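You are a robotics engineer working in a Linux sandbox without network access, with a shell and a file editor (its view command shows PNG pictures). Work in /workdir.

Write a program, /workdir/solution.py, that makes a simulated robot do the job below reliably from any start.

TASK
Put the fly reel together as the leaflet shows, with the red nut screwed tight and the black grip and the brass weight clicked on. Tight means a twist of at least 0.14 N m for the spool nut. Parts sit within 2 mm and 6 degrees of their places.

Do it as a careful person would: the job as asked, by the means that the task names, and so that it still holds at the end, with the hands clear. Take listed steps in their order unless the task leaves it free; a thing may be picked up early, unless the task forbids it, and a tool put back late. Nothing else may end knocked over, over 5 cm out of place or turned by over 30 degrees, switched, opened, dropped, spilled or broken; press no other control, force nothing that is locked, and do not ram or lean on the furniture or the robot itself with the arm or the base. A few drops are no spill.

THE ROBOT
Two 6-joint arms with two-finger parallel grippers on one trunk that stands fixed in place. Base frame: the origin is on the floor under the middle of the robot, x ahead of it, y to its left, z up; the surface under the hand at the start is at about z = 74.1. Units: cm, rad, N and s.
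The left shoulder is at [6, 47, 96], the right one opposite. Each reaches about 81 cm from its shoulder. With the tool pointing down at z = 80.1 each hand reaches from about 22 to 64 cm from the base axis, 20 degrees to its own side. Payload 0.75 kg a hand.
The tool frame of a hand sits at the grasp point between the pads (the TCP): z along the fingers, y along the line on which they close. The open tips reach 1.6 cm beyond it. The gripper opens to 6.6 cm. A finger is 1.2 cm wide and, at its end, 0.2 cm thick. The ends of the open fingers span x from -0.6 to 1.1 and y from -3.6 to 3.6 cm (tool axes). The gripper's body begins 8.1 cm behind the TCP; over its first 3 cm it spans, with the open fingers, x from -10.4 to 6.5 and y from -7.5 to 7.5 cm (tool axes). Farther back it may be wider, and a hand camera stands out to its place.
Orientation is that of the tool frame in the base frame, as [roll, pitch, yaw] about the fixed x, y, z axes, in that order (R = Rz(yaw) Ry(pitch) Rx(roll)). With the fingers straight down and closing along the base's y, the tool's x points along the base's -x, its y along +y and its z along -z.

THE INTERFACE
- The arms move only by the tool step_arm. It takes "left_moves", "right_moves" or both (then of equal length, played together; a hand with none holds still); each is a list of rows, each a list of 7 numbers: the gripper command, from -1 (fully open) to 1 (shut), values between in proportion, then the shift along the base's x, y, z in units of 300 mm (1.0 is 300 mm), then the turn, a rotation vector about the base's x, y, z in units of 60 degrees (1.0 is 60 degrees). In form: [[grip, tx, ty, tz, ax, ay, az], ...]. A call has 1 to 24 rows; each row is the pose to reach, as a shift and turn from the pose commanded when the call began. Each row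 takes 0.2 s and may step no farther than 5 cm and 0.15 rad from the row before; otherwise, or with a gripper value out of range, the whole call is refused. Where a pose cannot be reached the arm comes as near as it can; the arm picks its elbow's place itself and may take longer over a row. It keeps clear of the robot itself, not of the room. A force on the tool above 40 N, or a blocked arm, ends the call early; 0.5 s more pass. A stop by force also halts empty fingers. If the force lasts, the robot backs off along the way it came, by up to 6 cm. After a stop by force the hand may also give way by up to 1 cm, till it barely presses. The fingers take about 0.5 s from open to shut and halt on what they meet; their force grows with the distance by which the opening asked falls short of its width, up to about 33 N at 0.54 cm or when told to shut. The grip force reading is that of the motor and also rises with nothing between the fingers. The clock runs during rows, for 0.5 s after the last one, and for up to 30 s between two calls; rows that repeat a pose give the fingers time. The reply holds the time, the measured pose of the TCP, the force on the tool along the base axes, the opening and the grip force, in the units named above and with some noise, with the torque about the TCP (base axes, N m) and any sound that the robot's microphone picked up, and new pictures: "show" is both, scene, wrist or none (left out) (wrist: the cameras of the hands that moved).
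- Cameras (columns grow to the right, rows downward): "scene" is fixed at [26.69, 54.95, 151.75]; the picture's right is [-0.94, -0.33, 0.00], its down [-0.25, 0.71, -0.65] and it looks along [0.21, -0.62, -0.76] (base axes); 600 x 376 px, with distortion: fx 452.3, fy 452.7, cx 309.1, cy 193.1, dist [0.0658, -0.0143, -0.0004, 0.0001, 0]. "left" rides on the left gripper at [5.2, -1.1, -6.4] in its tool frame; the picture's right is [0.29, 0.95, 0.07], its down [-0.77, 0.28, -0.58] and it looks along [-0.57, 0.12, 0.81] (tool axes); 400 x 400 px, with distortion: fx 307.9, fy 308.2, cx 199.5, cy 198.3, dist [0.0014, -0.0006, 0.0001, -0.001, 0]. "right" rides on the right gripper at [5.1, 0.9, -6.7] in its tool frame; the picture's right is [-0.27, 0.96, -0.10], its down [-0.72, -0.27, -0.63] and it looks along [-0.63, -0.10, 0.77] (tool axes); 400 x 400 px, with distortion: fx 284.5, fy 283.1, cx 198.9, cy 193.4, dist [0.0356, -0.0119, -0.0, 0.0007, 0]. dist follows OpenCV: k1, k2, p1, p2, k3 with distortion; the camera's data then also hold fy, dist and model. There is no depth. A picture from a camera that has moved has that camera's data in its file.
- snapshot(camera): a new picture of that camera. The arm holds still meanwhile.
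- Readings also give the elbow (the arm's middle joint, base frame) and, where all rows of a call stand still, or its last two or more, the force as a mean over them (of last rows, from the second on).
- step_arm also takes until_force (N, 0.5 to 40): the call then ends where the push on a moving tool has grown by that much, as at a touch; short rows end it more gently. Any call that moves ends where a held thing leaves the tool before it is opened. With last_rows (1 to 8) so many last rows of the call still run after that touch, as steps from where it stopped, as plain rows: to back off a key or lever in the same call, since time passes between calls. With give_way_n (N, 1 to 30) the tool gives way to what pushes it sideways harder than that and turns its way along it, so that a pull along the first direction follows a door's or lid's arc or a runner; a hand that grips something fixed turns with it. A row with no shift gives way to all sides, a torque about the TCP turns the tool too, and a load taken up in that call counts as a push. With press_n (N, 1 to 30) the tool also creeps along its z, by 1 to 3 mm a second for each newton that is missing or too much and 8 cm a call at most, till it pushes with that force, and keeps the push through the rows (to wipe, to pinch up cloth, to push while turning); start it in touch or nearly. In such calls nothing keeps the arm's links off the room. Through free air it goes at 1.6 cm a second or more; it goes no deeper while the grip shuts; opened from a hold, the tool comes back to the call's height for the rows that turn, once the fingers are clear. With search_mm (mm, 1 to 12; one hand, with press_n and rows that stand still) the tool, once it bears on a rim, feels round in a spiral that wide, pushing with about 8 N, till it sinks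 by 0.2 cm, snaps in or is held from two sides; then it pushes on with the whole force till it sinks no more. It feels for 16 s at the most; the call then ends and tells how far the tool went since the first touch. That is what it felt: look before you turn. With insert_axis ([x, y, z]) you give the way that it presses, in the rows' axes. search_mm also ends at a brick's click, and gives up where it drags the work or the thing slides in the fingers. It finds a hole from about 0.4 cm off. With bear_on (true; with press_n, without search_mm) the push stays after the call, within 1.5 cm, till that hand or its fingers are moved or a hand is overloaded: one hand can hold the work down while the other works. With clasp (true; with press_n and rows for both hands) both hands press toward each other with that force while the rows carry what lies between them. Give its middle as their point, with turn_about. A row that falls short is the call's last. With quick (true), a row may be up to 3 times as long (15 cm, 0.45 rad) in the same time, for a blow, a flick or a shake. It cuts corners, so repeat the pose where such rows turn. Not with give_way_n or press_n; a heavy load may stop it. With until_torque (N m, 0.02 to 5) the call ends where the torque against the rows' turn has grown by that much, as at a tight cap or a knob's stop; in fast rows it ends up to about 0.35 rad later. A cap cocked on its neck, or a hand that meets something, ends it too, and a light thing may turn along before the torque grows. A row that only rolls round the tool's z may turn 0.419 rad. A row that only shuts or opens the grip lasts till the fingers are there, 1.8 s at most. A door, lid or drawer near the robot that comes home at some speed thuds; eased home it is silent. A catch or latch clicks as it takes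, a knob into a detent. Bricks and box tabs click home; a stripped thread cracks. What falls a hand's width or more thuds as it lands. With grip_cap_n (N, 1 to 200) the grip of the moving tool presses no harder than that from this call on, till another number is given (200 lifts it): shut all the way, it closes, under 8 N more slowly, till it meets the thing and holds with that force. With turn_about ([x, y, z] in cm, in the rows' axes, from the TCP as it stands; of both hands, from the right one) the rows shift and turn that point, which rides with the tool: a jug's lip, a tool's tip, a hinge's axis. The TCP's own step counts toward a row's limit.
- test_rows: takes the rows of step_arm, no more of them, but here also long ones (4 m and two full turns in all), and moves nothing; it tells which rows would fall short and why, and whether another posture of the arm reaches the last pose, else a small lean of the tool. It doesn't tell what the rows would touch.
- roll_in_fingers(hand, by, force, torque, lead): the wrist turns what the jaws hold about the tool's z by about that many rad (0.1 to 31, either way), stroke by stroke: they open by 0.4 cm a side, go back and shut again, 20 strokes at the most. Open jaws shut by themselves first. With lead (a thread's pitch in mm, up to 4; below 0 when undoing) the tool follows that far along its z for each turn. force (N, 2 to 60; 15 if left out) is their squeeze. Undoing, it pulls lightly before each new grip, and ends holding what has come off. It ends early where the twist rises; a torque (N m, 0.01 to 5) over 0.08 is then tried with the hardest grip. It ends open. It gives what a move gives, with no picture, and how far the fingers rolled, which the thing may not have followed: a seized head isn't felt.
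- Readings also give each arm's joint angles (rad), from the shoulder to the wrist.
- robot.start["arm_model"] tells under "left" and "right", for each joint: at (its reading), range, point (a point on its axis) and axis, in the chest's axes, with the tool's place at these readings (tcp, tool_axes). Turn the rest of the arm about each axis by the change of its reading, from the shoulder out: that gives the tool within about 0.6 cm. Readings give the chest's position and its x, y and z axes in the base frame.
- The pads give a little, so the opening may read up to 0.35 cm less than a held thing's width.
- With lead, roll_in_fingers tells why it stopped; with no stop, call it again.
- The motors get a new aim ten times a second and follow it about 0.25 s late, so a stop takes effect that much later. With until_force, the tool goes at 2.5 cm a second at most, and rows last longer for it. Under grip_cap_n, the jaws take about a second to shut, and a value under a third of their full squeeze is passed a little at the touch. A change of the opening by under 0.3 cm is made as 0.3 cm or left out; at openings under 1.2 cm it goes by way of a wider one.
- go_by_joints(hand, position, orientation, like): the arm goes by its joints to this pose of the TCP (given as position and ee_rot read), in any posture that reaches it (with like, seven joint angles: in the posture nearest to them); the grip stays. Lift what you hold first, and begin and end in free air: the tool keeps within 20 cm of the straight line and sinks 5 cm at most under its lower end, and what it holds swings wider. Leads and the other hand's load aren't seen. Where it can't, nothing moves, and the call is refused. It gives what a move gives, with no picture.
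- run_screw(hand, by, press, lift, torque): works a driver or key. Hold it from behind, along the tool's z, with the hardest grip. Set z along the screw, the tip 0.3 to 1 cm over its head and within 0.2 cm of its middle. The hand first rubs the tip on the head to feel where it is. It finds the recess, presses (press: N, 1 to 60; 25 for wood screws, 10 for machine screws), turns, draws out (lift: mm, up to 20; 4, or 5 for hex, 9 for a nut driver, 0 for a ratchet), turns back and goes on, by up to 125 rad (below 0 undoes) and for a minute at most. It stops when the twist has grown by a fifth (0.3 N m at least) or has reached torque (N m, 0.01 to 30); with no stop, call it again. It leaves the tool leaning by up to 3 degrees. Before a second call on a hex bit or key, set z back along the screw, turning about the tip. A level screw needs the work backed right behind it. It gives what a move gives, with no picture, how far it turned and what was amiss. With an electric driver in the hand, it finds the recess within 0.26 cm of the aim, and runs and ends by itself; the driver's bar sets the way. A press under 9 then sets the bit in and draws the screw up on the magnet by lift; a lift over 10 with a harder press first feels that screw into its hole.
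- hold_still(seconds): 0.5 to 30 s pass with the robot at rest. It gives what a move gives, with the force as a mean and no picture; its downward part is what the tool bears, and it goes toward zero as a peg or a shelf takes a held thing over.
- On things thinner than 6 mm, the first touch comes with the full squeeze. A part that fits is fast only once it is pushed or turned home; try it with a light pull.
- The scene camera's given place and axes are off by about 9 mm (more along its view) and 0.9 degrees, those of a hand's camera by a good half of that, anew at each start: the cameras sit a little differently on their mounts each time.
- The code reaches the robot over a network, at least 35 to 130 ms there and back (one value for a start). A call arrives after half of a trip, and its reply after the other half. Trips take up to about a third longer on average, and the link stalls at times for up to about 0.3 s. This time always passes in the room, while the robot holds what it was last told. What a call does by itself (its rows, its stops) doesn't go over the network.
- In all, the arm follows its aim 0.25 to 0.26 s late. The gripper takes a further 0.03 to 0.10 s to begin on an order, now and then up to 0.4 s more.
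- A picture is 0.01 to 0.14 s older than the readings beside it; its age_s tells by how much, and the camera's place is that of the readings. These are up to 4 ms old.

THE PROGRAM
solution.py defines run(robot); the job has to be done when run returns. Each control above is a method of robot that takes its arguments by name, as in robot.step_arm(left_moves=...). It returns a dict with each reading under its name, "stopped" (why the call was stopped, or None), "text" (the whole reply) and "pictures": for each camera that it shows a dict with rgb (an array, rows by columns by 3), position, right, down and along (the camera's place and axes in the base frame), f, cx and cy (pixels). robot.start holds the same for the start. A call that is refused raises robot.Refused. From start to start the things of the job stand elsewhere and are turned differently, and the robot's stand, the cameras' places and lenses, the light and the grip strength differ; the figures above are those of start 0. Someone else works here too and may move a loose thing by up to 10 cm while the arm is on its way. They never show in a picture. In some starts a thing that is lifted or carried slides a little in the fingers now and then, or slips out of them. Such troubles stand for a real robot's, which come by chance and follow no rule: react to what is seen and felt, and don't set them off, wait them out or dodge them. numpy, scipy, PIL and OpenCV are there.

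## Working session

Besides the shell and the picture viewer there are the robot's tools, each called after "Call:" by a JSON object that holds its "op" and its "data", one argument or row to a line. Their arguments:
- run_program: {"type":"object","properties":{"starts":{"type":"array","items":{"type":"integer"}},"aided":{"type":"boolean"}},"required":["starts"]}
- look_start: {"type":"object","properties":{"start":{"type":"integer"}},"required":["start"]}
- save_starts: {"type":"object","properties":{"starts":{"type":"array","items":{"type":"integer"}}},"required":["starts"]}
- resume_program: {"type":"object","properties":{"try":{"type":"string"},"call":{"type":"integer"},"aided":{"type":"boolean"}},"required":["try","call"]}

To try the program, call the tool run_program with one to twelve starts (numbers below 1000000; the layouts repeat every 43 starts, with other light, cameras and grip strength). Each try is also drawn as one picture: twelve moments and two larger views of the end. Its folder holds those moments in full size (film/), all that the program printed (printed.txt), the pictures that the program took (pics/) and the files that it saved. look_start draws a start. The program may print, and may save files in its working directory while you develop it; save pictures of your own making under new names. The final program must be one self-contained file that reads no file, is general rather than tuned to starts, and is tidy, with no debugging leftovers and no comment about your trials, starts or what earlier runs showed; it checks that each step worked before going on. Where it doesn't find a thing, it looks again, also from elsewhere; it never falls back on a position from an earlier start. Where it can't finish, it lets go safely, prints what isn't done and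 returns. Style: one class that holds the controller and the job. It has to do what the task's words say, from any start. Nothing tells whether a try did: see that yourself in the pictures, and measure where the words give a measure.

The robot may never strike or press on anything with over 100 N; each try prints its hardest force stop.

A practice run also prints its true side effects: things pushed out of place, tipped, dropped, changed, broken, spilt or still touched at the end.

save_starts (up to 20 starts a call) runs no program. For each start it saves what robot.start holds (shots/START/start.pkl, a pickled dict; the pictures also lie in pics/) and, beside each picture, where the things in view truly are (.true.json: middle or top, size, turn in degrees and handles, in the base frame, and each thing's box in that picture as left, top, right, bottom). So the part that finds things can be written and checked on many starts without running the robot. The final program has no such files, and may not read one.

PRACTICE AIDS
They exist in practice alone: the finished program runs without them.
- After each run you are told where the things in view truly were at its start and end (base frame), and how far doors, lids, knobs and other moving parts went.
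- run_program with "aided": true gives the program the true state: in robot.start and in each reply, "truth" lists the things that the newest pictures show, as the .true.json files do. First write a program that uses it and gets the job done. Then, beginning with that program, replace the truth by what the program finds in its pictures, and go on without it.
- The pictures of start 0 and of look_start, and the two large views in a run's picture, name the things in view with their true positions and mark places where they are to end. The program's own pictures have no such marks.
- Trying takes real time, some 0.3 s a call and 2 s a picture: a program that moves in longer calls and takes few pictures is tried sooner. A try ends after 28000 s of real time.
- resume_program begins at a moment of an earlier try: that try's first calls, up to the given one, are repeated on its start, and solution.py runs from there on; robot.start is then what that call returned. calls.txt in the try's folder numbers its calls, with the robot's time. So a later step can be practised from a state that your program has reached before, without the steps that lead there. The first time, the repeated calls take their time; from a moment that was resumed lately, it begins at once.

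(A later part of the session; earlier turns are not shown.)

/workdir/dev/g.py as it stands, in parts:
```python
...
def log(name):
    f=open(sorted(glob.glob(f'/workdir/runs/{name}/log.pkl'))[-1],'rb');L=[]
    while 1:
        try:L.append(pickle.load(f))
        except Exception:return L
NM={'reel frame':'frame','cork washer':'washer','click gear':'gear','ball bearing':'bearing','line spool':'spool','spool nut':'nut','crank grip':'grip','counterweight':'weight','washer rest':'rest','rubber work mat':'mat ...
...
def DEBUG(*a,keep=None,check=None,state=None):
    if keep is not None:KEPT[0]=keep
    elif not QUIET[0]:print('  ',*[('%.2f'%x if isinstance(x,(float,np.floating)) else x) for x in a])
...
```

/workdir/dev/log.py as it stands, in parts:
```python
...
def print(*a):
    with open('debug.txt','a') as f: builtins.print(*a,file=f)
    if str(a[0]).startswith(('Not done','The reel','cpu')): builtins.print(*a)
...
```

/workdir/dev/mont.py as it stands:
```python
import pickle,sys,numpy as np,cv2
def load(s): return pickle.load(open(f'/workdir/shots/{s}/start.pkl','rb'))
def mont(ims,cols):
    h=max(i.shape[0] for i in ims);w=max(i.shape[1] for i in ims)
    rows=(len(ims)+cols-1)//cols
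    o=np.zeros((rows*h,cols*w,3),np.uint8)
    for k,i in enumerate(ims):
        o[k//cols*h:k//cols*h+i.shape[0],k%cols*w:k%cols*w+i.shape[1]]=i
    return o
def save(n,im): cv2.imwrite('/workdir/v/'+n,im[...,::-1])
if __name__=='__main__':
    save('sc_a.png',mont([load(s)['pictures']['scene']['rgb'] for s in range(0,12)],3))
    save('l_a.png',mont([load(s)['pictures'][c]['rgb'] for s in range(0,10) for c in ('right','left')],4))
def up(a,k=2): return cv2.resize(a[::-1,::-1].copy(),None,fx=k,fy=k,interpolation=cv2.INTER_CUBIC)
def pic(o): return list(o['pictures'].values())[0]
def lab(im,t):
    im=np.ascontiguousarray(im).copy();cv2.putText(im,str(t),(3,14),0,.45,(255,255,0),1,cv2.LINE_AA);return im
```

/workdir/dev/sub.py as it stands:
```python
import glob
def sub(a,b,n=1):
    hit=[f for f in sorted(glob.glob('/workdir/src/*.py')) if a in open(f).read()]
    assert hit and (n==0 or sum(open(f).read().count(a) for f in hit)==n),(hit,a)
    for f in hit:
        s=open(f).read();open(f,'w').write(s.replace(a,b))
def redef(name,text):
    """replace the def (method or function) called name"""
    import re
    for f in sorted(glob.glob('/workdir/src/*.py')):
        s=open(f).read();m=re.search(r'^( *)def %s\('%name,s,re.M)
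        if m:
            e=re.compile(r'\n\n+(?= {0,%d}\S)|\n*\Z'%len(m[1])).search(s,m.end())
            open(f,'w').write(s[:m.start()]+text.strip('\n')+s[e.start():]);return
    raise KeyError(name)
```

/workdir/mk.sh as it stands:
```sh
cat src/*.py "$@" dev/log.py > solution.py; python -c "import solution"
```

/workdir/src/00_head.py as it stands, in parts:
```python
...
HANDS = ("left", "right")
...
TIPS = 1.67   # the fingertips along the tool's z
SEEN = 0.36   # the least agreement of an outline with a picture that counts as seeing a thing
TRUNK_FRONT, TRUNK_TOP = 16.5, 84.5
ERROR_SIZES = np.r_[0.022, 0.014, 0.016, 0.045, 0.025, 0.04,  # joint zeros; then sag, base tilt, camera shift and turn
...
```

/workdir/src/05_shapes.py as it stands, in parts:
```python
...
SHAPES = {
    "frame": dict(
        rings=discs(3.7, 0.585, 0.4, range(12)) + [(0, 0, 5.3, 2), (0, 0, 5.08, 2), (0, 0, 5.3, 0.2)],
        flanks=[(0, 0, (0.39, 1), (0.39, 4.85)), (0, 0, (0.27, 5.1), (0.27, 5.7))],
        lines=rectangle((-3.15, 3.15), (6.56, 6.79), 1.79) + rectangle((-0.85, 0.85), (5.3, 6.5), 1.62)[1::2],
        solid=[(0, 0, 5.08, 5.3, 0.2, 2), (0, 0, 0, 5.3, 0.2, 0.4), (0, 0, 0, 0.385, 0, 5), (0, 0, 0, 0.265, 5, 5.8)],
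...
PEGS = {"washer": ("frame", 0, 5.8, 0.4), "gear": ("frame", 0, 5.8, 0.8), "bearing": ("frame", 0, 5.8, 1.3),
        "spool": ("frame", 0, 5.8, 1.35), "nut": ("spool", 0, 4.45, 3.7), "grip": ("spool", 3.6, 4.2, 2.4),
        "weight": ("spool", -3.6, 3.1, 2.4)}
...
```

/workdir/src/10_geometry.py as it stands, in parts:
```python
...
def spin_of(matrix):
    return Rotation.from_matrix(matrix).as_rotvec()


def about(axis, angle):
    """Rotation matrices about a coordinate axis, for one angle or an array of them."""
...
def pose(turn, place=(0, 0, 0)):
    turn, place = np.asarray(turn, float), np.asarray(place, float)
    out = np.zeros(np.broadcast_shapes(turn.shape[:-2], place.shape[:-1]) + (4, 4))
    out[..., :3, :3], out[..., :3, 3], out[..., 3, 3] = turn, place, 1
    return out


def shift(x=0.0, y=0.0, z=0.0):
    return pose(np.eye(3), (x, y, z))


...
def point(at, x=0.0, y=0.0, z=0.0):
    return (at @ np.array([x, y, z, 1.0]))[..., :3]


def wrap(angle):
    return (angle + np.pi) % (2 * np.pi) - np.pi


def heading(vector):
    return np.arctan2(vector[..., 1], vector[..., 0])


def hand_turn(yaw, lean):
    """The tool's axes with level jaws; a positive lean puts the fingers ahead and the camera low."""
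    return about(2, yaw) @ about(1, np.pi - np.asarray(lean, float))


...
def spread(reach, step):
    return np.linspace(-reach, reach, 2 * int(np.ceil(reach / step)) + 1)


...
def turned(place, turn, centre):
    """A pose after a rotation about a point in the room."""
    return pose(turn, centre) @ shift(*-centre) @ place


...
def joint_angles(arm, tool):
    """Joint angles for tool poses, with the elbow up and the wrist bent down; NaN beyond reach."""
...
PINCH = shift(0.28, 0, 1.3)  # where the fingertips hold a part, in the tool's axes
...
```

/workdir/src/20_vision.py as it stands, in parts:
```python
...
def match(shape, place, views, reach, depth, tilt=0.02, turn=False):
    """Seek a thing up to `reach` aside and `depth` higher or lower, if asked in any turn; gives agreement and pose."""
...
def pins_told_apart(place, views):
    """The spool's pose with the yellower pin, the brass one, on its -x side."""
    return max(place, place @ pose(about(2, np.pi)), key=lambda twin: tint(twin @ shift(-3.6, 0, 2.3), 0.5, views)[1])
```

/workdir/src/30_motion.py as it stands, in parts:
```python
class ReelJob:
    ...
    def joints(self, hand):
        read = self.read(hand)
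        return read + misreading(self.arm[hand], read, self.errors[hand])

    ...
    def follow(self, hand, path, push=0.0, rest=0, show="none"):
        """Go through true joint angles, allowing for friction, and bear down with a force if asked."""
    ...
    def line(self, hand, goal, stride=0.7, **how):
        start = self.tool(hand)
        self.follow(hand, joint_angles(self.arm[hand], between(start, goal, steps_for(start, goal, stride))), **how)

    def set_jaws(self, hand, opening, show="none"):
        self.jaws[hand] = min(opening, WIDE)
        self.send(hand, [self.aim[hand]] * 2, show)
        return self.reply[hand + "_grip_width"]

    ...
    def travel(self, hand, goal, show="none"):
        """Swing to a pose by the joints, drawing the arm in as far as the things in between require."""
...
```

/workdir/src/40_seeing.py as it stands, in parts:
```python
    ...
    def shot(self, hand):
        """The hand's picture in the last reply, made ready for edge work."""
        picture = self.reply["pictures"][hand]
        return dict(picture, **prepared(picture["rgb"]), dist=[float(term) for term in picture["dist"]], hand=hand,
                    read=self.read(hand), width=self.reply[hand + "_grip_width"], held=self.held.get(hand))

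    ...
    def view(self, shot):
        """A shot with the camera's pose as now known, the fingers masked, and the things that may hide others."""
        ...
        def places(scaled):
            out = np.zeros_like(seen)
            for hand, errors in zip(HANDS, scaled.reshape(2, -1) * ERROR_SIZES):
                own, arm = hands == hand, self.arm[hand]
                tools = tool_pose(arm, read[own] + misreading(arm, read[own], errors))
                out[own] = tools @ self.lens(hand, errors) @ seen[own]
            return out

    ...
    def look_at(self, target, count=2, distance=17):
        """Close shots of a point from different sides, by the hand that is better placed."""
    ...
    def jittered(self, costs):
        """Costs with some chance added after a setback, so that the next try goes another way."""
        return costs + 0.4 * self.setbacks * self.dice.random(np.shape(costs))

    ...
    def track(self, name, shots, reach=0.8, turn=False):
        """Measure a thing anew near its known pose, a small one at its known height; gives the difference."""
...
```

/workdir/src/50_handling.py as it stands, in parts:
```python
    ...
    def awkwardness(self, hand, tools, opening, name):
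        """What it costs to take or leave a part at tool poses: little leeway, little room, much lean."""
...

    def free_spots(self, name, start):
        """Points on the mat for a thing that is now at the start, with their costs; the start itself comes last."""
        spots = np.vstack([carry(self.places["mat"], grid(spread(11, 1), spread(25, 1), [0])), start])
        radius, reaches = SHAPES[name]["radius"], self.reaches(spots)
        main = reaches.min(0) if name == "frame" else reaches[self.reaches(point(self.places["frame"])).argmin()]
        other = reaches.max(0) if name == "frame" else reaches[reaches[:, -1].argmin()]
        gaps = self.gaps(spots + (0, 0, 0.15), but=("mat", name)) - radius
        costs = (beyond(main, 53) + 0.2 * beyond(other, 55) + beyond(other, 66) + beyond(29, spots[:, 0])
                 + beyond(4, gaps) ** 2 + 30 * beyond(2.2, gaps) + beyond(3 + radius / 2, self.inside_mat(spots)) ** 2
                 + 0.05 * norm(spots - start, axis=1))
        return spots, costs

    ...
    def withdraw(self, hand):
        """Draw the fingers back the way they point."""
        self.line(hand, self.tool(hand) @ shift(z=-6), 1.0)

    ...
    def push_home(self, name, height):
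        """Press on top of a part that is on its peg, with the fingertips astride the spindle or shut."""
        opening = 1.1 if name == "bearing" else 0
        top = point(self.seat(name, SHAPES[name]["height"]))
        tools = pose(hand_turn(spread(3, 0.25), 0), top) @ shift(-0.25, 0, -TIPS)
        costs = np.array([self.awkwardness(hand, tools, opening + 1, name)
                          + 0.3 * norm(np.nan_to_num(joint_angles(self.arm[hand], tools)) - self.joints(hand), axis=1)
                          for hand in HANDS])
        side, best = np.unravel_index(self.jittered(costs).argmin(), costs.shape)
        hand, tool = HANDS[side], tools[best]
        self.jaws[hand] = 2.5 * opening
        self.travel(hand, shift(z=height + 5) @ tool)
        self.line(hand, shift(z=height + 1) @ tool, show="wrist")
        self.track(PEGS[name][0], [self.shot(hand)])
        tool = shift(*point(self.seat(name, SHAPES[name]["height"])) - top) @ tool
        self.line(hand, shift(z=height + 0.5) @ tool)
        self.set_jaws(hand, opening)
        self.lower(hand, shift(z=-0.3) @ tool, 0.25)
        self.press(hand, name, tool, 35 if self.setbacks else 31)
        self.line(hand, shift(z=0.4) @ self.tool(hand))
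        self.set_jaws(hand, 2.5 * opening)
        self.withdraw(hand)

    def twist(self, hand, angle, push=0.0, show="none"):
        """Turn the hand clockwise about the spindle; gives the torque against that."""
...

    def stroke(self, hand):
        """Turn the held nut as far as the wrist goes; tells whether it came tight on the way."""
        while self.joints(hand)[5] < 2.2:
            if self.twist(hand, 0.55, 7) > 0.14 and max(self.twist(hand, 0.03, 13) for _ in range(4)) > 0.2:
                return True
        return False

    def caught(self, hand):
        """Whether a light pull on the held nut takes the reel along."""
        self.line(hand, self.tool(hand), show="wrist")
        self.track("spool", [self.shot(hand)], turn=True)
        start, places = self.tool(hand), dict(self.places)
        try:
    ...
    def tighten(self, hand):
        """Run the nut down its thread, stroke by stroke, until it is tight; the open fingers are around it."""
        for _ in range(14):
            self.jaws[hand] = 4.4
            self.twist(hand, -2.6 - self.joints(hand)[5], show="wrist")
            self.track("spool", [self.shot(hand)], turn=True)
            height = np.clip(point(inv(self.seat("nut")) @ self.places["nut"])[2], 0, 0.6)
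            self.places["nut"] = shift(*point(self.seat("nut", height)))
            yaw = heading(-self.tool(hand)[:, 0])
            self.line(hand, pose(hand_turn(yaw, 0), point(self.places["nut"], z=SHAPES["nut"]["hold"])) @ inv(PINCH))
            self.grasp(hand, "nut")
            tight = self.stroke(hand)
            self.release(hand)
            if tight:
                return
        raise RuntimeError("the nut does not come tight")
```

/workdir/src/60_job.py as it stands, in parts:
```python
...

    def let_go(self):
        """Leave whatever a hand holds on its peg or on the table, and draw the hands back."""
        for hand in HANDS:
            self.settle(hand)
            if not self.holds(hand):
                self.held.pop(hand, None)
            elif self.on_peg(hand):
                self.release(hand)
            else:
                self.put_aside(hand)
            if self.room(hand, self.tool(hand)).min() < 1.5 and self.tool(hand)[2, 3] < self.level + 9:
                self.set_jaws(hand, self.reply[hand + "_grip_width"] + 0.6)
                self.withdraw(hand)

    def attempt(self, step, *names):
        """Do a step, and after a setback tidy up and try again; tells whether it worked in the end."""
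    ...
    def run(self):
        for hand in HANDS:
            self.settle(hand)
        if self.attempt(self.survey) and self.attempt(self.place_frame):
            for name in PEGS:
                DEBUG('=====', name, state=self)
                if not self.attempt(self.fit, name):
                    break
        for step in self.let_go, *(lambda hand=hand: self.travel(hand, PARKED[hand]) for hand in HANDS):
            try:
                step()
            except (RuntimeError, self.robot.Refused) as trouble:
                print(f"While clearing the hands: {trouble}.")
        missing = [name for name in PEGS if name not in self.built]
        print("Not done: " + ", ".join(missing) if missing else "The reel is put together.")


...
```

View /workdir/runs/024_start0/film.png

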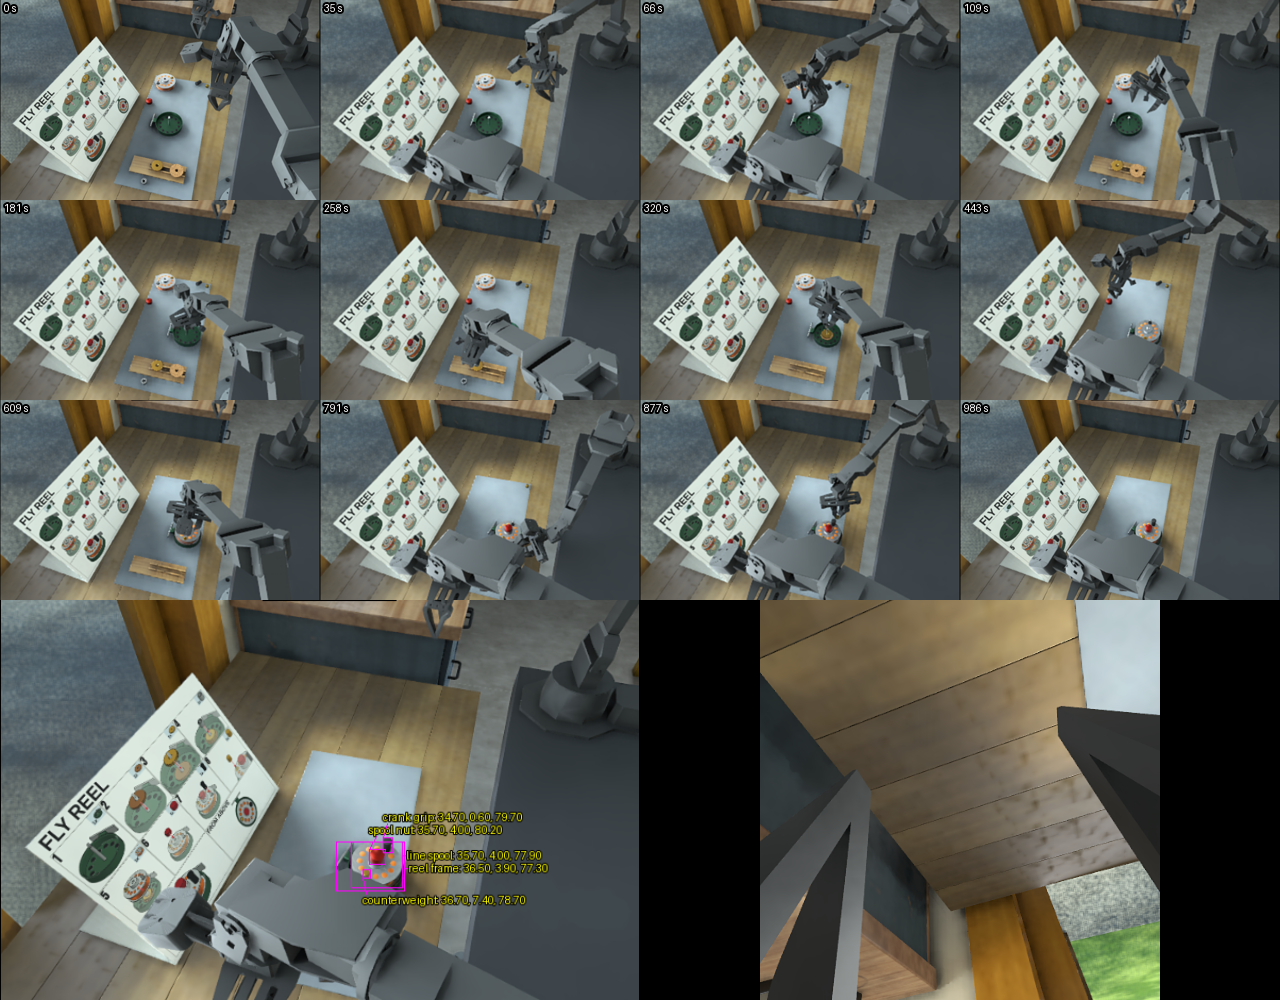

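```bash
cd /workdir/dev && cat > n1.py <<'E'
from g import *
for r in sys.argv[1:]:
    L=log(r);I=[i for i,c in enumerate(L) if 'tighten' in c[3]];h='left' if 'left_moves' in L[I[0]][1] else 'right'
    print(r,h,'run Mz',np.percentile([L[i][2][h+'_moment'][2] for i in I[:-12] if 'stroke' in L[i][3]],(0,10,50,90,100)))
    for i in I[-11:]:
        o=L[i][2];T={NM.get(t['name']):t for t in o.get('truth') or []}
        print(i,L[i][3][-4:-2],o[h+'_joint angles'][-1],o[h+'_position'][2],o[h+'_contact_force'],o[h+'_moment'],o[h+'_grip_width'],[(k,T[k]['yaw'],T[k]['centre'][2]) for k in('frame','nut') if k in T])
E
python n1.py 024_start0 024_start5; ls ../runs; grep -n "" ../runs/015_start5/printed.txt | tail -30 | cut -c1-170
```

```text
024_start0 left run Mz [-0.01  0.03  0.07  0.11  0.12]
370 ['stroke', 'twist'] 1.011 81.82 [-5.4, 6.5, 10.1] [0.15, 0.11, 0.03] 2.58 [('frame', -100.0, 77.3), ('nut', 39.0, 80.2)]
371 ['stroke', 'twist'] 0.466 81.81 [-5.0, 6.0, 10.0] [0.09, 0.14, 0.08] 2.58 [('frame', -100.0, 77.3), ('nut', 8.0, 80.2)]
372 ['stroke', 'twist'] -0.077 81.8 [-6.7, 9.5, 12.5] [-0.14, -0.02, 0.04] 2.58 [('frame', -101.0, 77.3), ('nut', -23.0, 80.2)]
373 ['stroke', 'twist'] -0.621 81.81 [-1.6, 3.3, 12.5] [-0.19, -0.05, 0.13] 2.58 [('frame', -101.0, 77.3), ('nut', -54.0, 80.2)]
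374 ['stroke', 'twist'] -1.155 81.66 [-2.8, 2.4, 9.2] [-0.16, -0.2, 0.3] 2.6 [('frame', -101.0, 77.3), ('nut', -77.0, 80.2)]
375 ['<genexpr>', 'twist'] -1.189 81.51 [-2.9, 2.4, 17.8] [-0.22, -0.13, 0.13] 2.6 [('frame', -101.0, 77.3), ('nut', -77.0, 80.2)]
376 ['<genexpr>', 'twist'] -1.208 81.49 [3.7, -8.2, 17.4] [0.25, 0.21, 0.22] 2.58 [('frame', -101.0, 77.3), ('nut', -77.0, 80.2)]
377 ['<genexpr>', 'twist'] -1.237 81.46 [-4.3, 2.9, 16.8] [-0.01, -0.16, 0.09] 2.58 [('frame', -101.0, 77.3), ('nut', -77.0, 80.2)]
378 ['<genexpr>', 'twist'] -1.26 81.42 [-3.8, 3.2, 15.8] [0.0, -0.24, 0.1] 2.58 [('frame', -101.0, 77.3), ('nut', -77.0, 80.2)]
379 ['release', 'line'] -1.26 81.44 [-1.1, 3.1, -0.9] [-0.13, -0.08, 0.01] 2.58 [('frame', -101.0, 77.3), ('nut', -77.0, 80.2)]
380 ['tighten', 'release'] -1.26 81.44 [6.4, -7.2, 0.6] [0.23, 0.15, 0.02] 3.89 [('frame', -101.0, 77.3), ('nut', -77.0, 80.2)]
024_start5 right run Mz [0.02 0.04 0.06 0.09 0.13]
393 ['stroke', 'twist'] -1.482 82.16 [-1.9, -3.2, 10.7] [-0.27, 0.1, 0.12] 2.55 [('frame', -105.0, 77.5), ('nut', -68.0, 80.4)]
394 ['stroke', 'twist'] -0.939 82.15 [-6.9, -10.6, 8.3] [0.18, -0.23, 0.09] 2.55 [('frame', -105.0, 77.5), ('nut', -99.0, 80.4)]
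395 ['stroke', 'twist'] -0.393 82.14 [-3.1, -4.1, 10.5] [-0.04, -0.01, 0.05] 2.55 [('frame', -105.0, 77.5), ('nut', -131.0, 80.4)]
396 ['stroke', 'twist'] 0.152 82.15 [-7.0, -10.9, 10.7] [0.23, -0.16, 0.09] 2.55 [('frame', -105.0, 77.5), ('nut', -162.0, 80.4)]
397 ['stroke', 'twist'] 0.689 82.1 [1.4, 2.4, 13.3] [-0.21, 0.16, 0.15] 2.55 [('frame', -105.0, 77.5), ('nut', 168.0, 80.4)]
398 ['<genexpr>', 'twist'] 0.714 81.99 [5.3, 6.6, 20.4] [-0.31, 0.24, 0.05] 2.55 [('frame', -105.0, 77.5), ('nut', 168.0, 80.4)]
399 ['<genexpr>', 'twist'] 0.735 81.96 [7.0, 8.7, 17.3] [-0.14, 0.31, 0.1] 2.55 [('frame', -105.0, 77.5), ('nut', 167.0, 80.4)]
400 ['<genexpr>', 'twist'] 0.754 81.95 [1.9, 1.7, 17.4] [-0.02, 0.01, 0.24] 2.55 [('frame', -105.0, 77.5), ('nut', 166.0, 80.4)]
401 ['<genexpr>', 'twist'] 0.773 81.95 [1.9, 3.0, 17.5] [-0.04, -0.03, 0.24] 2.55 [('frame', -105.0, 77.5), ('nut', 165.0, 80.4)]
402 ['release', 'line'] 0.771 81.96 [-0.7, -1.7, -0.4] [-0.03, -0.07, 0.04] 2.55 [('frame', -106.0, 77.5), ('nut', 165.0, 80.4)]
403 ['tighten', 'release'] 0.771 81.96 [-3.6, -4.7, -1.8] [0.26, -0.08, 0.0] 3.84 [('frame', -106.0, 77.5), ('nut', 165.0, 80.4)]
002_start1
004_start4
005_start1
005_start4
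006_start4
007_start2
007_start3
007_start6
007_start7
008_start5
009_start5
010_start5
011_start5
012_start5
013_start5
014_start5
015_start5
016_start5
017_start5
018_start22
018_start38
019_start0
019_start10
019_start14
019_start17
019_start18
019_start23
019_start28
019_start30
019_start32
019_start36
019_start5
019_start7
020_start0
020_start5
021_start5
022_start0
022_start5
023_start0
023_start5
024_start0
024_start5
1:264.2 264.2
2:2 0 2 [35.62 -2.47 81.94] 0 [-0.32, 0.2, 0.03] 14.6  [35.4, -2.7] z[80.2, 81.6] yaw -55.0 tilt 0 -87.0 -98.0
3:3 0 4 [35.6  -2.79 81.9 ] 115 [0.23, -0.14, 0.07] 12.1  [35.5, -2.7] z[80.2, 81.6] yaw -170.0 tilt 0 -87.0 -98.0
4:9 1 2 [35.51 -2.66 82.18] 1 [-0.23, 0.28, 0.0] 15.7  [35.4, -2.8] z[80.2, 81.6] yaw 76.0 tilt 0 -90.0 -101.0
5:10 1 4 [35.49 -2.87 82.14] 115 [0.11, -0.18, 0.08] 8.2  [35.4, -2.8] z[80.1, 81.5] yaw -39.0 tilt 0 -90.0 -101.0
6:16 2 2 [35.52 -2.71 82.12] 0 [-0.04, -0.08, 0.07] 8.1  [35.4, -2.9] z[80.1, 81.5] yaw -153.0 tilt 0 -90.0 -101.0
7:17 2 4 [35.5  -2.97 82.11] 115 [0.15, -0.2, 0.07] 8.5  [35.4, -2.9] z[80.1, 81.5] yaw 93.0 tilt 0 -90.0 -101.0
8:23 3 2 [35.53 -2.75 82.12] 1 [0.06, -0.03, 0.04] 9.2  [35.4, -2.9] z[80.0, 81.4] yaw -22.0 tilt 0 -90.0 -101.0
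9:24 3 4 [35.52 -2.99 82.07] 115 [-0.24, 0.18, 0.05] 15.4  [35.4, -2.9] z[80.0, 81.4] yaw -136.0 tilt 0 -90.0 -101.0
10:30 4 2 [35.48 -2.86 81.97] 0 [0.07, -0.02, 0.04] 11.1  [35.3, -3.0] z[80.0, 81.4] yaw 110.0 tilt 0 -90.0 -101.0
11:31 4 4 [35.44 -3.05 81.91] 115 [0.11, -0.1, 0.07] 11.5  [35.3, -3.0] z[79.9, 81.3] yaw -4.0 tilt 0 -90.0 -101.0
12:37 5 2 [35.46 -2.91 82.02] 0 [0.07, 0.02, 0.07] 13.4  [35.3, -3.1] z[79.9, 81.3] yaw -118.0 tilt 0 -92.0 -103.0
13:38 5 4 [35.43 -3.24 81.97] 115 [0.27, -0.22, 0.09] 8.7  [35.3, -3.1] z[79.9, 81.3] yaw 128.0 tilt 0 -92.0 -103.0
14:44 6 2 [35.41 -3.04 82.07] 1 [0.13, -0.03, 0.1] 7.9  [35.3, -3.2] z[79.8, 81.3] yaw 13.0 tilt 0 -94.0 -104.0
15:45 6 4 [35.4  -3.23 82.04] 115 [-0.03, -0.01, 0.07] 15.0  [35.3, -3.2] z[79.8, 81.2] yaw -101.0 tilt 0 -94.0 -104.0
16:51 7 2 [35.29 -3.17 81.7 ] 1 [-0.27, 0.27, -0.02] 14.7  [35.2, -3.3] z[79.8, 81.2] yaw 145.0 tilt 0 -94.0 -104.0
17:52 7 4 [35.28 -3.34 81.64] 115 [0.04, -0.13, 0.09] 8.6  [35.2, -3.3] z[79.7, 81.2] yaw 30.0 tilt 0 -94.0 -104.0
18:58 8 2 [35.27 -3.28 81.75] 0 [0.02, -0.03, 0.04] 9.0  [35.1, -3.4] z[79.7, 81.1] yaw -84.0 tilt 0 -94.0 -104.0
19:59 8 4 [35.25 -3.47 81.69] 115 [0.12, -0.14, 0.09] 8.4  [35.1, -3.4] z[79.7, 81.1] yaw 161.0 tilt 0 -94.0 -104.0
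20:65 turn ['stopped in row 16 (right hand): the torque grew by the amount asked; the commanded pose is now the measured one']
21:65 9 2 [35.26 -3.37 81.61] -5 [-0.11, -0.01, -0.2] 2.2  [35.1, -3.5] z[79.7, 81.1] yaw 52.0 tilt 0 -95.0 -105.0
```

```bash
cd /workdir/dev && cat > n2.py <<'E'
from g import *
for r in sys.argv[1:]:
    L=log(r);last=None
    for i,c in enumerate(L):
        if not isinstance(c[2],dict):continue
        T={NM.get(t['name']):t for t in c[2].get('truth') or []}
        if 'frame' in T:
            y=T['frame']['yaw']
            if last is not None and abs(y-last)>=2:
                h='left' if 'left_moves' in c[1] else 'right';print(i,c[3][-5:-2],last,y,c[2][h+'_contact_force'],c[2][h+'_moment'])
            last=y
E
python n2.py 024_start0 024_start5; grep -v "lower\|track\|twist\|press\| frame [lr]\|^[0-9]* | TRUE\|\[\[" ../runs/024_start5/debug.txt | cut -c1-160 | grep -v "grasp nut"
```

```text
293 ['tighten', 'stroke', 'twist'] -85.0 -87.0 [-7.8, 11.2, 9.8] [-0.24, -0.06, 0.07]
323 ['tighten', 'stroke', 'twist'] -88.0 -90.0 [3.6, -5.4, 9.7] [0.19, 0.28, 0.06]
338 ['tighten', 'stroke', 'twist'] -91.0 -95.0 [0.5, -0.9, 9.6] [0.2, 0.21, 0.06]
368 ['tighten', 'stroke', 'twist'] -95.0 -100.0 [-0.7, 1.1, 9.2] [0.13, 0.19, 0.09]
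302 ['tighten', 'stroke', 'twist'] -88.0 -94.0 [-2.3, -3.3, 8.6] [-0.1, -0.03, 0.07]
332 ['tighten', 'stroke', 'twist'] -94.0 -100.0 [-0.7, -1.1, 10.4] [-0.12, 0.1, 0.1]
347 ['tighten', 'stroke', 'twist'] -100.0 -102.0 [-2.4, -4.3, 10.9] [-0.02, -0.06, 0.08]
392 ['tighten', 'stroke', 'twist'] -103.0 -105.0 [-4.1, -5.0, 9.1] [-0.2, 0.01, 0.1]
24 frame not seen 0.19 1.00
33 frame not seen 0.27 1.00
46 leaflet 591 727
46 mat 0.45
46 rest 0.58
46 survey 20.69 20 | TRUE frame [ 0.32 -0.17 -0.17] tilt 0/0 dyaw -0
46 station 4.51 1.19
46 move frame 1.19 right [35.84 -7.92 79.63] [ 0.  0. -1.] [37.19 -3.91 79.72] [ 0.  0. -1.]
50 pick [-0.03 -0.03 -0.  ]
51 grasp frame 0.68 32.60
53 inspect frame 0.86 0.86 [-0.01  0.   -0.  ] [ 0.09 -0.09  0.  ] | TRUE frame [ 0.34 -0.1  -0.13] tilt 0/0 dyaw -0
64 ===== washer t 206.80 cpu 54.09
66 locate washer 0.74 | TRUE washer [ 0.44 -0.03 -0.08] tilt 0/0
66 plan washer 4.15 right [28.03  7.86 77.5 ] [ 0.15  0.15 -0.98] [37.04 -4.15 76.79] [ 0.15  0.15 -0.98]
70 pick [ 0.   -0.05  0.02]
71 grasp washer 4.48 33.30
73 inspect washer 0.69 0.68 [-0.   -0.01 -0.06] [-0.15 -0.24  0.03] | TRUE washer [ 0.41 -0.18 -0.15] tilt 0/0
74 inspect washer 0.69 0.69 [ 0. -0. -0.] [-0.07 -0.16  0.02] | TRUE washer [ 0.43 -0.1  -0.13] tilt 1/0
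99 gauge washer 0.89 [-0.01 -0.01  0.03] [1.06 0.11] 0.00 | TRUE washer [ 0.36 -0.14 -0.08] tilt 1/0
99 ===== gear t 259.40 cpu 56.78
101 locate gear 0.86 | TRUE gear [ 0.46 -0.11 -0.07] tilt 0/0
101 plan gear 3.72 left [34.55  8.6  77.59] [ 0.19 -0.11 -0.98] [37.07 -4.04 77.3 ] [ 0.11 -0.19 -0.98]
106 pick [-0.08 -0.   -0.03]
107 grasp gear 3.57 33.30
109 inspect gear 0.86 0.88 [ 0.01 -0.   -0.01] [ 0.94 -0.03 -0.2 ] | TRUE gear [ 0.27 -0.01 -0.08] tilt 1/0
110 inspect gear 0.82 0.82 [ 0.01 -0.   -0.  ] [ 0.62 -0.03 -0.12] | TRUE gear [ 0.28 -0.07 -0.11] tilt 1/1
135 gauge gear 0.73 [ 0.    0.02 -0.08] [-0.56  0.79] 0.00 | TRUE gear [ 0.26 -0.09 -0.27] tilt 1/0
135 ===== bearing t 319.10 cpu 59.24
137 locate bearing 0.72 | TRUE bearing [ 0.26 -0.19 -0.1 ] tilt 0/0
137 plan bearing inf left [30.18 14.01 76.45] [ 0.  0. -1.] [37.32 -4.09 78.21] [ 0.  0. -1.]
137 move bearing 1.47 left [30.6  13.77 76.45] [ 0. -0. -1.] [29.1   0.32 76.49] [ 0. -0. -1.]
141 pick [ 0.04 -0.04  0.02]
142 grasp bearing 1.67 32.90
144 inspect bearing 0.84 0.84 [ 0.01 -0.01 -0.05] [ 0.44 -0.07  0.  ] | TRUE bearing [ 0.36 -0.11 -0.08] tilt 0/0
155 locate bearing 0.69 | TRUE bearing [ 0.34 -0.12 -0.15] tilt 0/0
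155 plan bearing 0.17 right [29.01  0.3  76.4 ] [-0.  0. -1.] [37.11 -4.36 78.21] [ 0. -0. -1.]
160 pick [-0.01 -0.01 -0.06]
161 grasp bearing 1.63 32.60
163 inspect bearing 0.59 0.63 [ 0.   -0.    0.12] [-2.43 -0.11  0.05] | TRUE bearing [ 0.4  -0.17 -0.39] tilt 2/0
164 inspect bearing 0.67 0.67 [-0.02 -0.01  0.09] [-0.64 -0.07  0.03] | TRUE bearing [ 0.35 -0.21 -0.45] tilt 1/3
188 gauge bearing 0.60 [-0.   -0.03  0.03] [0.17 1.08] 0.00 | TRUE bearing [ 0.35 -0.13 -0.1 ] tilt 1/1
203 gauge bearing 0.58 [ 0.02 -0.02  0.01] [-0.61  1.07] 0.00 | TRUE bearing [ 0.37 -0.13 -0.13] tilt 1/0
203 ===== spool t 426.10 cpu 65.87
205 locate spool 0.01 | TRUE spool [ 9.41 -2.91  0.17] tilt 0/0 dyaw 142
225 leaflet 565 644
225 mat 0.45
225 rest 0.58
227 locate spool 0.83 | TRUE spool [ 0.2  -0.12 -0.04] tilt 0/0 dyaw -0
227 plan spool 0.11 right [ 33.15 -20.78  78.76] [-0. -0. -1.] [37.   -4.4  80.51] [ 0. -0. -1.]
232 pick [0.04 0.09 0.03]
233 grasp spool 3.00 32.70
236 inspect spool 0.84 0.84 [ 0.02 -0.    0.01] [-0.12 -0.31  0.  ] | TRUE spool [ 0.3  -0.16 -0.06] tilt 0/0 dyaw -1
237 inspect spool 0.83 0.83 [-0. -0. -0.] [-0.01  0.03 -0.  ] | TRUE spool [ 0.32 -0.13 -0.08] tilt 1/0 dyaw -1
259 gauge spool 0.83 [-0.03 -0.04  0.14] [-0.02  0.07] 0.00 | TRUE spool [ 0.35 -0.11 -0.1 ] tilt 0/0 dyaw -1
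259 ===== nut t 539.60 cpu 87.72
261 locate nut 0.54 | TRUE nut [ 0.31 -0.1  -0.1 ] tilt 1/0
261 plan nut 0.00 right [27.18 -8.27 76.66] [-0.  0. -1.] [37.22 -4.18 82.25] [ 0. -0. -1.]
266 pick [ 0.01  0.05 -0.07]
271 inspect nut 0.48 0.54 [ 0.   -0.02 -0.01] [-0.75  0.03  0.  ] | TRUE nut [ 0.34 -0.16 -0.22] tilt 0/0
272 inspect nut 0.50 0.54 [ 0.   -0.   -0.01] [ 0.41  0.02 -0.  ] | TRUE nut [ 0.37 -0.07 -0.21] tilt 1/1
295 gauge nut 0.53 [ 0.02 -0.01  0.35] [-0.46  0.69] 0.00 | TRUE nut [ 0.37 -0.19 -0.24] tilt 1/0
406 gauge nut 0.58 [ 0.01 -0.03 -0.17] [-0.59 -0.83] 0.00 | TRUE nut [ 0.32 -0.14 -0.23] tilt 1/0
406 ===== grip t 823.90 cpu 95.18
409 locate grip 0.69 | TRUE grip [ 0.07 -0.15 -0.15] tilt 86/86
409 plan grip inf left [ 40.86 -35.76  75.1 ] [ 0.11  0.99 -0.07] [35.71 -7.31 82.1 ] [ 0.  0. -1.]
409 move grip 2.34 right [ 40.88 -35.52  76.07] [ 0.07  0.67 -0.74] [ 40.92 -30.32  77.45] [-0.08 -0.69 -0.72]
415 pick [ 0.11 -0.05 -0.  ]
416 grasp grip 1.63 32.80
418 inspect grip 0.85 0.64 [ 0.05 -0.12 -0.04] [-0.22  2.97  0.32] | TRUE grip [ 0.16 -0.2  -0.19] tilt 3/3
428 locate grip 0.53 | TRUE grip [ 0.03 -0.17 -0.26] tilt 1/0
428 plan grip 0.00 right [ 40.89 -31.34  77.65] [ 0. -0. -1.] [35.74 -7.86 82.1 ] [ 0. -0. -1.]
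432 pick [-0.05 -0.   -0.01]
433 grasp grip 1.63 33.80
435 inspect grip 0.51 0.51 [-0.04  0.02 -0.05] [ 1.02 -0.22  0.01] | TRUE grip [ 0.31 -0.11 -0.15] tilt 1/1
436 inspect grip 0.48 0.54 [ 0.01  0.01 -0.03] [ 0.04 -0.15  0.  ] | TRUE grip [ 0.28 -0.14 -0.13] tilt 0/1
   # 446 ['heard: snap']
451 gauge grip 0.67 [-0.    0.   -0.07] [ 0.04 -0.6 ] 0.00 | TRUE grip [ 0.34 -0.12 -0.09] tilt 1/1
451 ===== weight t 902.70 cpu 100.30
453 locate weight 0.81 | TRUE weight [ 0.08 -0.06 -0.16] tilt 1/0
453 plan weight 0.69 right [ 29.08 -34.33  76.45] [ 0.   -0.01 -1.  ] [37.57 -0.95 80.86] [ 0. -0. -1.]
456 pick [0.08 0.05 0.02]
457 grasp weight 1.29 32.80
459 inspect weight 0.63 0.74 [ 0.02 -0.01 -0.12] [2.55 0.04 0.06] | TRUE weight [ 0.43 -0.05 -0.01] tilt 3/0
460 inspect weight 0.54 0.54 [ 0.02 -0.   -0.01] [-0.87  0.02 -0.03] | TRUE weight [ 0.37 -0.05 -0.05] tilt 1/3
473 gauge weight 0.59 [ 0.06 -0.05  0.06] [2.92 1.93] 0.00 | TRUE weight [ 0.29 -0.13 -0.09] tilt 3/1
   # 487 ['heard: snap']
492 gauge weight 0.72 [-0.02 -0.08 -0.02] [0.43 0.4 ] 0.00 | TRUE weight [ 0.3  -0.1  -0.12] tilt 1/1
The reel is put together.
cpu 103 calls 496
```

```bash
cd /workdir/dev && python - <<'E'
from sub import *
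redef('stroke','''
    def stroke(self, hand):
        """Turn the held nut as far as the wrist goes; tells whether it came tight on the way."""
        self.twist(hand, 0, 7)
        while self.joints(hand)[5] < 2.1:
            torques = [self.twist(hand, 0.55, 7)]
            if torques[0] > 0.14:
                torques += [self.twist(hand, 0.04, push) for push in (6, 6, 6, 9, 9, 9)]
                if sorted(torques)[-2] > TIGHT:
                    return True
        return False
''')
sub('TRUNK_FRONT, TRUNK_TOP =','TIGHT = 0.215  # N m read at the wrist: the twist asked for, and the wrist\'s own friction on top\nTRUNK_FRONT, TRUNK_TOP =')
sub('''            self.jaws[hand] = 4.4
            self.twist(hand, -2.6 - self.joints(hand)[5], show="wrist")
            self.track("spool"''','''            self.line(hand, shift(z=0.5) @ self.tool(hand))
            self.twist(hand, -2.6 - self.joints(hand)[5], show="wrist")
            self.track("spool"''')
sub('self.jaws[hand] = 4.4','self.jaws[hand] = 4.2')
sub('''    def let_go(self):''','''    def true_up(self):
        """Take the spool by its grip and bring it level, and round to where the leaflet shows it."""
        for _ in range(4):
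            shots = self.look_at(point(self.places["frame"], y=2.5, z=2), 3, 21)
            self.track("spool", shots, turn=True)
            views = [self.view(shot) for shot in shots]
            frame, spool = (match(SHAPES[name], self.places[name], views, 0.3, 0.2, 0.03, turn=True)[1]
                            for name in ("frame", "spool"))
            hold = shift(PEGS["grip"][1], 0, PEGS["grip"][3] + SHAPES["grip"]["hold"])
            spool = pins_told_apart(spool, views)
            start, end = spool @ hold, pose(frame[:3, :3], point(spool)) @ hold
            DEBUG('true_up', point(end - start), np.degrees(spin_of(frame[:3, :3] @ spool[:3, :3].T)), check=("frame", frame))
            DEBUG(check=("spool", spool))
            if norm(point(end - start)) < 0.13:
                return
            angle = wrap(heading(frame[:, 0]) - heading(spool[:, 0]))
            hand, tool = self.upright_hand("grip", point(start), SHAPES["grip"]["width"] + 1.5)
            self.jaws[hand] = SHAPES["grip"]["width"] + 1.5
            self.travel(hand, shift(z=5) @ tool)
            self.line(hand, shift(z=1.5) @ tool, show="wrist")
            tool = shift(*self.track("spool", [self.shot(hand)])) @ tool
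            self.line(hand, tool)
            self.set_jaws(hand, 0)
            shares = np.linspace(0, 1, int(abs(angle) / 0.06) + 3)[1:]
            path = turned(tool, about(2, shares * angle), point(self.places["spool"]))
            path[:, 2, 3] += shares * (end - start)[2, 3]
            path[:, :3, :3] = tool[:3, :3]
            self.follow(hand, joint_angles(self.arm[hand], path))
            self.set_jaws(hand, SHAPES["grip"]["width"] + 1.5)
            self.withdraw(hand)

    def let_go(self):''')
sub('''        tools = pose(hand_turn(spread(3, 0.25), 0), top) @ shift(-0.25, 0, -TIPS)
        costs = np.array([self.awkwardness(hand, tools, opening + 1, name)
                          + 0.3 * norm(np.nan_to_num(joint_angles(self.arm[hand], tools)) - self.joints(hand), axis=1)
                          for hand in HANDS])
        side, best = np.unravel_index(self.jittered(costs).argmin(), costs.shape)
        hand, tool = HANDS[side], tools[best]
''','''        hand, tool = self.upright_hand(name, top + (0, 0, TIPS - PINCH[2, 3]), opening + 1)
''')
sub('''    def free_spots(''','''    def upright_hand(self, name, spot, opening):
        """The handiest hand and tool pose to pinch a part at a point from straight above."""
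        tools = pose(hand_turn(spread(3, 0.25), 0), spot) @ inv(PINCH)
        costs = np.array([self.awkwardness(hand, tools, opening, name)
                          + 0.3 * norm(np.nan_to_num(joint_angles(self.arm[hand], tools)) - self.joints(hand), axis=1)
                          for hand in HANDS])
        side, best = np.unravel_index(self.jittered(costs).argmin(), costs.shape)
        return HANDS[side], tools[best]

    def free_spots(''')
sub('''                if not self.attempt(self.fit, name):
                    break
''','''                if not self.attempt(self.fit, name):
                    break
            else:
                DEBUG('=====', 'true_up', state=self)
                self.attempt(self.true_up)
''')
E
cd .. && sh mk.sh
```

```text
(no output)
```

Call:
{"op": "run_program", "data": {
  "starts": [7,10,14,17,22,28],
  "aided": true
}}

```text
start 7: the program ran to its end; ended at 1208 s after 613 calls; force stops 0; side effects: none; picture: runs/025_start7/film.png
truly, at the start (base frame, cm): reel frame middle [44.2, -3.3, 76.3], turned -78.0 degrees; cork washer middle [33.0, 11.9, 75.1], turned -88.0 degrees; click gear middle [39.2, 12.6, 75.2], turned -73.0 degrees; ball bearing middle [35.3, 5.3, 74.0], turned -155.0 degrees; line spool middle [53.0, -24.8, 75.5], turned 93.0 degrees; spool nut middle [62.7, -12.2, 73.8], turned 176.0 degrees; crank grip middle [30.3, 3.3, 74.3], turned -7.0 degrees; counterweight middle [29.9, -19.4, 73.7], turned -177.0 degrees; washer rest middle [39.5, 12.1, 74.2], turned 92.0 degrees; rubber work mat middle [43.0, -3.6, 73.3], turned -78.0 degrees
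truly, at the end (base frame, cm): reel frame middle [37.6, -5.0, 76.3], turned -88.0 degrees; line spool middle [36.9, -5.0, 76.9], turned -87.0 degrees; spool nut middle [36.9, -5.1, 79.2], turned 132.0 degrees; crank grip middle [37.1, -8.6, 78.6], turned 74.0 degrees; counterweight middle [36.7, -1.4, 77.8], turned -176.0 degrees; washer rest middle [39.5, 12.1, 74.2], turned 92.0 degrees
The reel is put together.
cpu 127 calls 613

start 10: the program ran to its end; ended at 1336 s after 703 calls; force stops 4, the hardest at 44 N; side effects: none; picture: runs/025_start10/film.png
truly, at the start (base frame, cm): reel frame middle [31.4, -23.8, 77.5], turned -93.0 degrees; cork washer middle [30.1, 20.6, 76.3], turned -79.0 degrees; click gear middle [36.6, 20.4, 76.3], turned 83.0 degrees; ball bearing middle [41.3, 28.8, 75.2], turned 40.0 degrees; line spool middle [40.5, -12.3, 76.7], turned -90.0 degrees; spool nut middle [36.8, 14.4, 75.3], turned -137.0 degrees; crank grip middle [26.8, 3.1, 75.4], turned -79.0 degrees; counterweight middle [45.5, -0.4, 75.2], turned 5.0 degrees; rubber work mat middle [34.9, 2.6, 74.4], turned -90.0 degrees; washer rest middle [36.4, 20.3, 75.3], turned 90.0 degrees; fly reel leaflet middle [66.5, -13.2, 87.5], turned -110.0 degrees
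truly, at the end (base frame, cm): reel frame middle [34.3, 2.0, 77.5], turned -106.0 degrees; line spool middle [33.7, 2.1, 78.0], turned -108.0 degrees; spool nut middle [33.6, 2.2, 80.3], turned 13.0 degrees; crank grip middle [32.5, -1.3, 79.8], turned -18.0 degrees; counterweight middle [34.8, 5.6, 78.9], turned 16.0 degrees; washer rest middle [36.4, 20.3, 75.3], turned 90.0 degrees; fly reel leaflet middle [66.5, -13.2, 87.5], turned -110.0 degrees
The reel is put together.
cpu 138 calls 703

start 14: the program ran to its end; ended at 1134 s after 585 calls; force stops 0; side effects: none; picture: runs/025_start14/film.png
truly, at the start (base frame, cm): reel frame middle [46.0, 11.5, 77.8], turned -97.0 degrees; cork washer middle [40.3, 27.8, 76.5], turned -106.0 degrees; click gear middle [46.8, 28.9, 76.6], turned -84.0 degrees; ball bearing middle [63.9, 8.5, 75.1], turned 175.0 degrees; line spool middle [45.8, -7.1, 76.9], turned -166.0 degrees; spool nut middle [43.0, -23.2, 75.2], turned -41.0 degrees; crank grip middle [31.1, -10.0, 75.7], turned 89.0 degrees; counterweight middle [34.5, -7.2, 75.4], turned 35.0 degrees; rubber work mat middle [44.8, 11.6, 74.7], turned -97.0 degrees; washer rest middle [47.1, 28.7, 75.6], turned 97.0 degrees
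truly, at the end (base frame, cm): reel frame middle [37.4, 3.6, 77.8], turned -98.0 degrees; line spool middle [36.7, 3.7, 78.3], turned -98.0 degrees; spool nut middle [36.6, 3.7, 80.6], turned -89.0 degrees; crank grip middle [36.1, 0.1, 80.0], turned -175.0 degrees; counterweight middle [37.2, 7.2, 79.2], turned 44.0 degrees; washer rest middle [47.1, 28.7, 75.6], turned 97.0 degrees; camp lantern middle [55.4, -71.4, 98.0], turned -43.0 degrees; rubber work mat middle [44.8, 11.6, 74.7], turned -97.0 degrees
The reel is put together.
cpu 103 calls 585

start 17: the program ran to its end; ended at 1726 s after 928 calls; force stops 0; side effects: none; picture: runs/025_start17/film.png
truly, at the start (base frame, cm): reel frame middle [36.4, 2.8, 76.7], turned -79.0 degrees; cork washer middle [38.9, 23.0, 75.4], turned 87.0 degrees; click gear middle [33.1, 20.0, 75.5], turned 115.0 degrees; ball bearing middle [45.1, 6.3, 74.3], turned 140.0 degrees; line spool middle [43.4, -11.2, 75.8], turned -79.0 degrees; spool nut middle [48.0, 2.2, 74.4], turned 113.0 degrees; crank grip middle [20.8, 1.0, 74.3], turned -110.0 degrees; counterweight middle [48.2, -16.2, 74.3], turned -99.0 degrees; washer rest middle [33.1, 20.0, 74.5], turned -65.0 degrees; rubber work mat middle [35.2, 2.6, 73.6], turned -79.0 degrees; fly reel leaflet middle [65.2, -2.4, 86.7], turned -84.0 degrees
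truly, at the end (base frame, cm): reel frame middle [36.1, 1.8, 76.7], turned -84.0 degrees; line spool middle [35.4, 1.8, 77.2], turned -158.0 degrees; spool nut middle [35.3, 1.8, 79.5], turned 44.0 degrees; crank grip middle [35.2, 11.6, 75.1], turned -83.0 degrees; washer rest middle [33.1, 20.0, 74.5], turned -70.0 degrees
Not done: grip, weight
cpu 154 calls 928

start 22: the program ran to its end; ended at 1182 s after 597 calls; force stops 0; side effects: none; picture: runs/025_start22/film.png
truly, at the start (base frame, cm): reel frame middle [37.6, -1.6, 76.3], turned -88.0 degrees; cork washer middle [31.4, 19.1, 75.1], turned 87.0 degrees; click gear middle [37.4, 17.0, 75.1], turned 66.0 degrees; ball bearing middle [19.8, -1.8, 73.7], turned 176.0 degrees; line spool middle [41.6, -22.6, 75.5], turned 139.0 degrees; spool nut middle [41.9, 7.5, 74.1], turned -148.0 degrees; crank grip middle [41.1, -33.2, 73.9], turned -106.0 degrees; counterweight middle [51.6, -2.9, 73.7], turned 170.0 degrees; washer rest middle [37.4, 17.0, 74.1], turned 69.0 degrees; rubber work mat middle [36.3, -1.6, 73.2], turned -88.0 degrees; fly reel leaflet middle [64.6, -14.4, 86.4], turned -92.0 degrees
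truly, at the end (base frame, cm): reel frame middle [32.7, -1.9, 76.3], turned -90.0 degrees; line spool middle [32.0, -1.9, 76.8], turned -92.0 degrees; spool nut middle [31.9, -1.9, 79.1], turned 157.0 degrees; crank grip middle [31.8, -5.5, 78.5], turned -176.0 degrees; counterweight middle [32.1, 1.7, 77.8], turned 158.0 degrees; washer rest middle [37.4, 17.0, 74.1], turned 70.0 degrees; fly reel leaflet middle [64.6, -14.4, 86.4], turned -92.0 degrees
The reel is put together.
cpu 125 calls 597

start 28: the program ran to its end; ended at 1073 s after 551 calls; force stops 0; side effects: none; picture: runs/025_start28/film.png
truly, at the start (base frame, cm): reel frame middle [40.5, 6.9, 77.2], turned -85.0 degrees; cork washer middle [31.3, 25.8, 76.0], turned 105.0 degrees; click gear middle [37.9, 25.8, 76.0], turned 101.0 degrees; ball bearing middle [44.7, 26.6, 75.5], turned -141.0 degrees; line spool middle [47.4, -8.2, 76.4], turned -82.0 degrees; spool nut middle [53.9, -9.9, 75.0], turned 83.0 degrees; crank grip middle [31.3, -6.8, 75.1], turned -14.0 degrees; counterweight middle [37.6, -6.9, 74.9], turned -43.0 degrees; washer rest middle [38.0, 25.5, 75.0], turned 87.0 degrees; rubber work mat middle [39.3, 6.8, 74.1], turned -85.0 degrees; fly reel leaflet middle [65.1, 26.4, 87.3], turned -92.0 degrees
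truly, at the end (base frame, cm): reel frame middle [40.8, 7.7, 77.2], turned -91.0 degrees; line spool middle [40.2, 7.8, 77.7], turned -89.0 degrees; spool nut middle [40.1, 7.7, 80.0], turned 93.0 degrees; crank grip middle [40.2, 4.2, 79.5], turned 80.0 degrees; counterweight middle [40.1, 11.4, 78.7], turned -42.0 degrees; washer rest middle [38.0, 25.5, 75.0], turned 87.0 degrees; fly reel leaflet middle [65.1, 26.4, 87.3], turned -92.0 degrees; camp lantern middle [62.7, -72.1, 97.4], turned -114.0 degrees; rubber work mat middle [39.3, 6.8, 74.1], turned -85.0 degrees
The reel is put together.
cpu 119 calls 551
```

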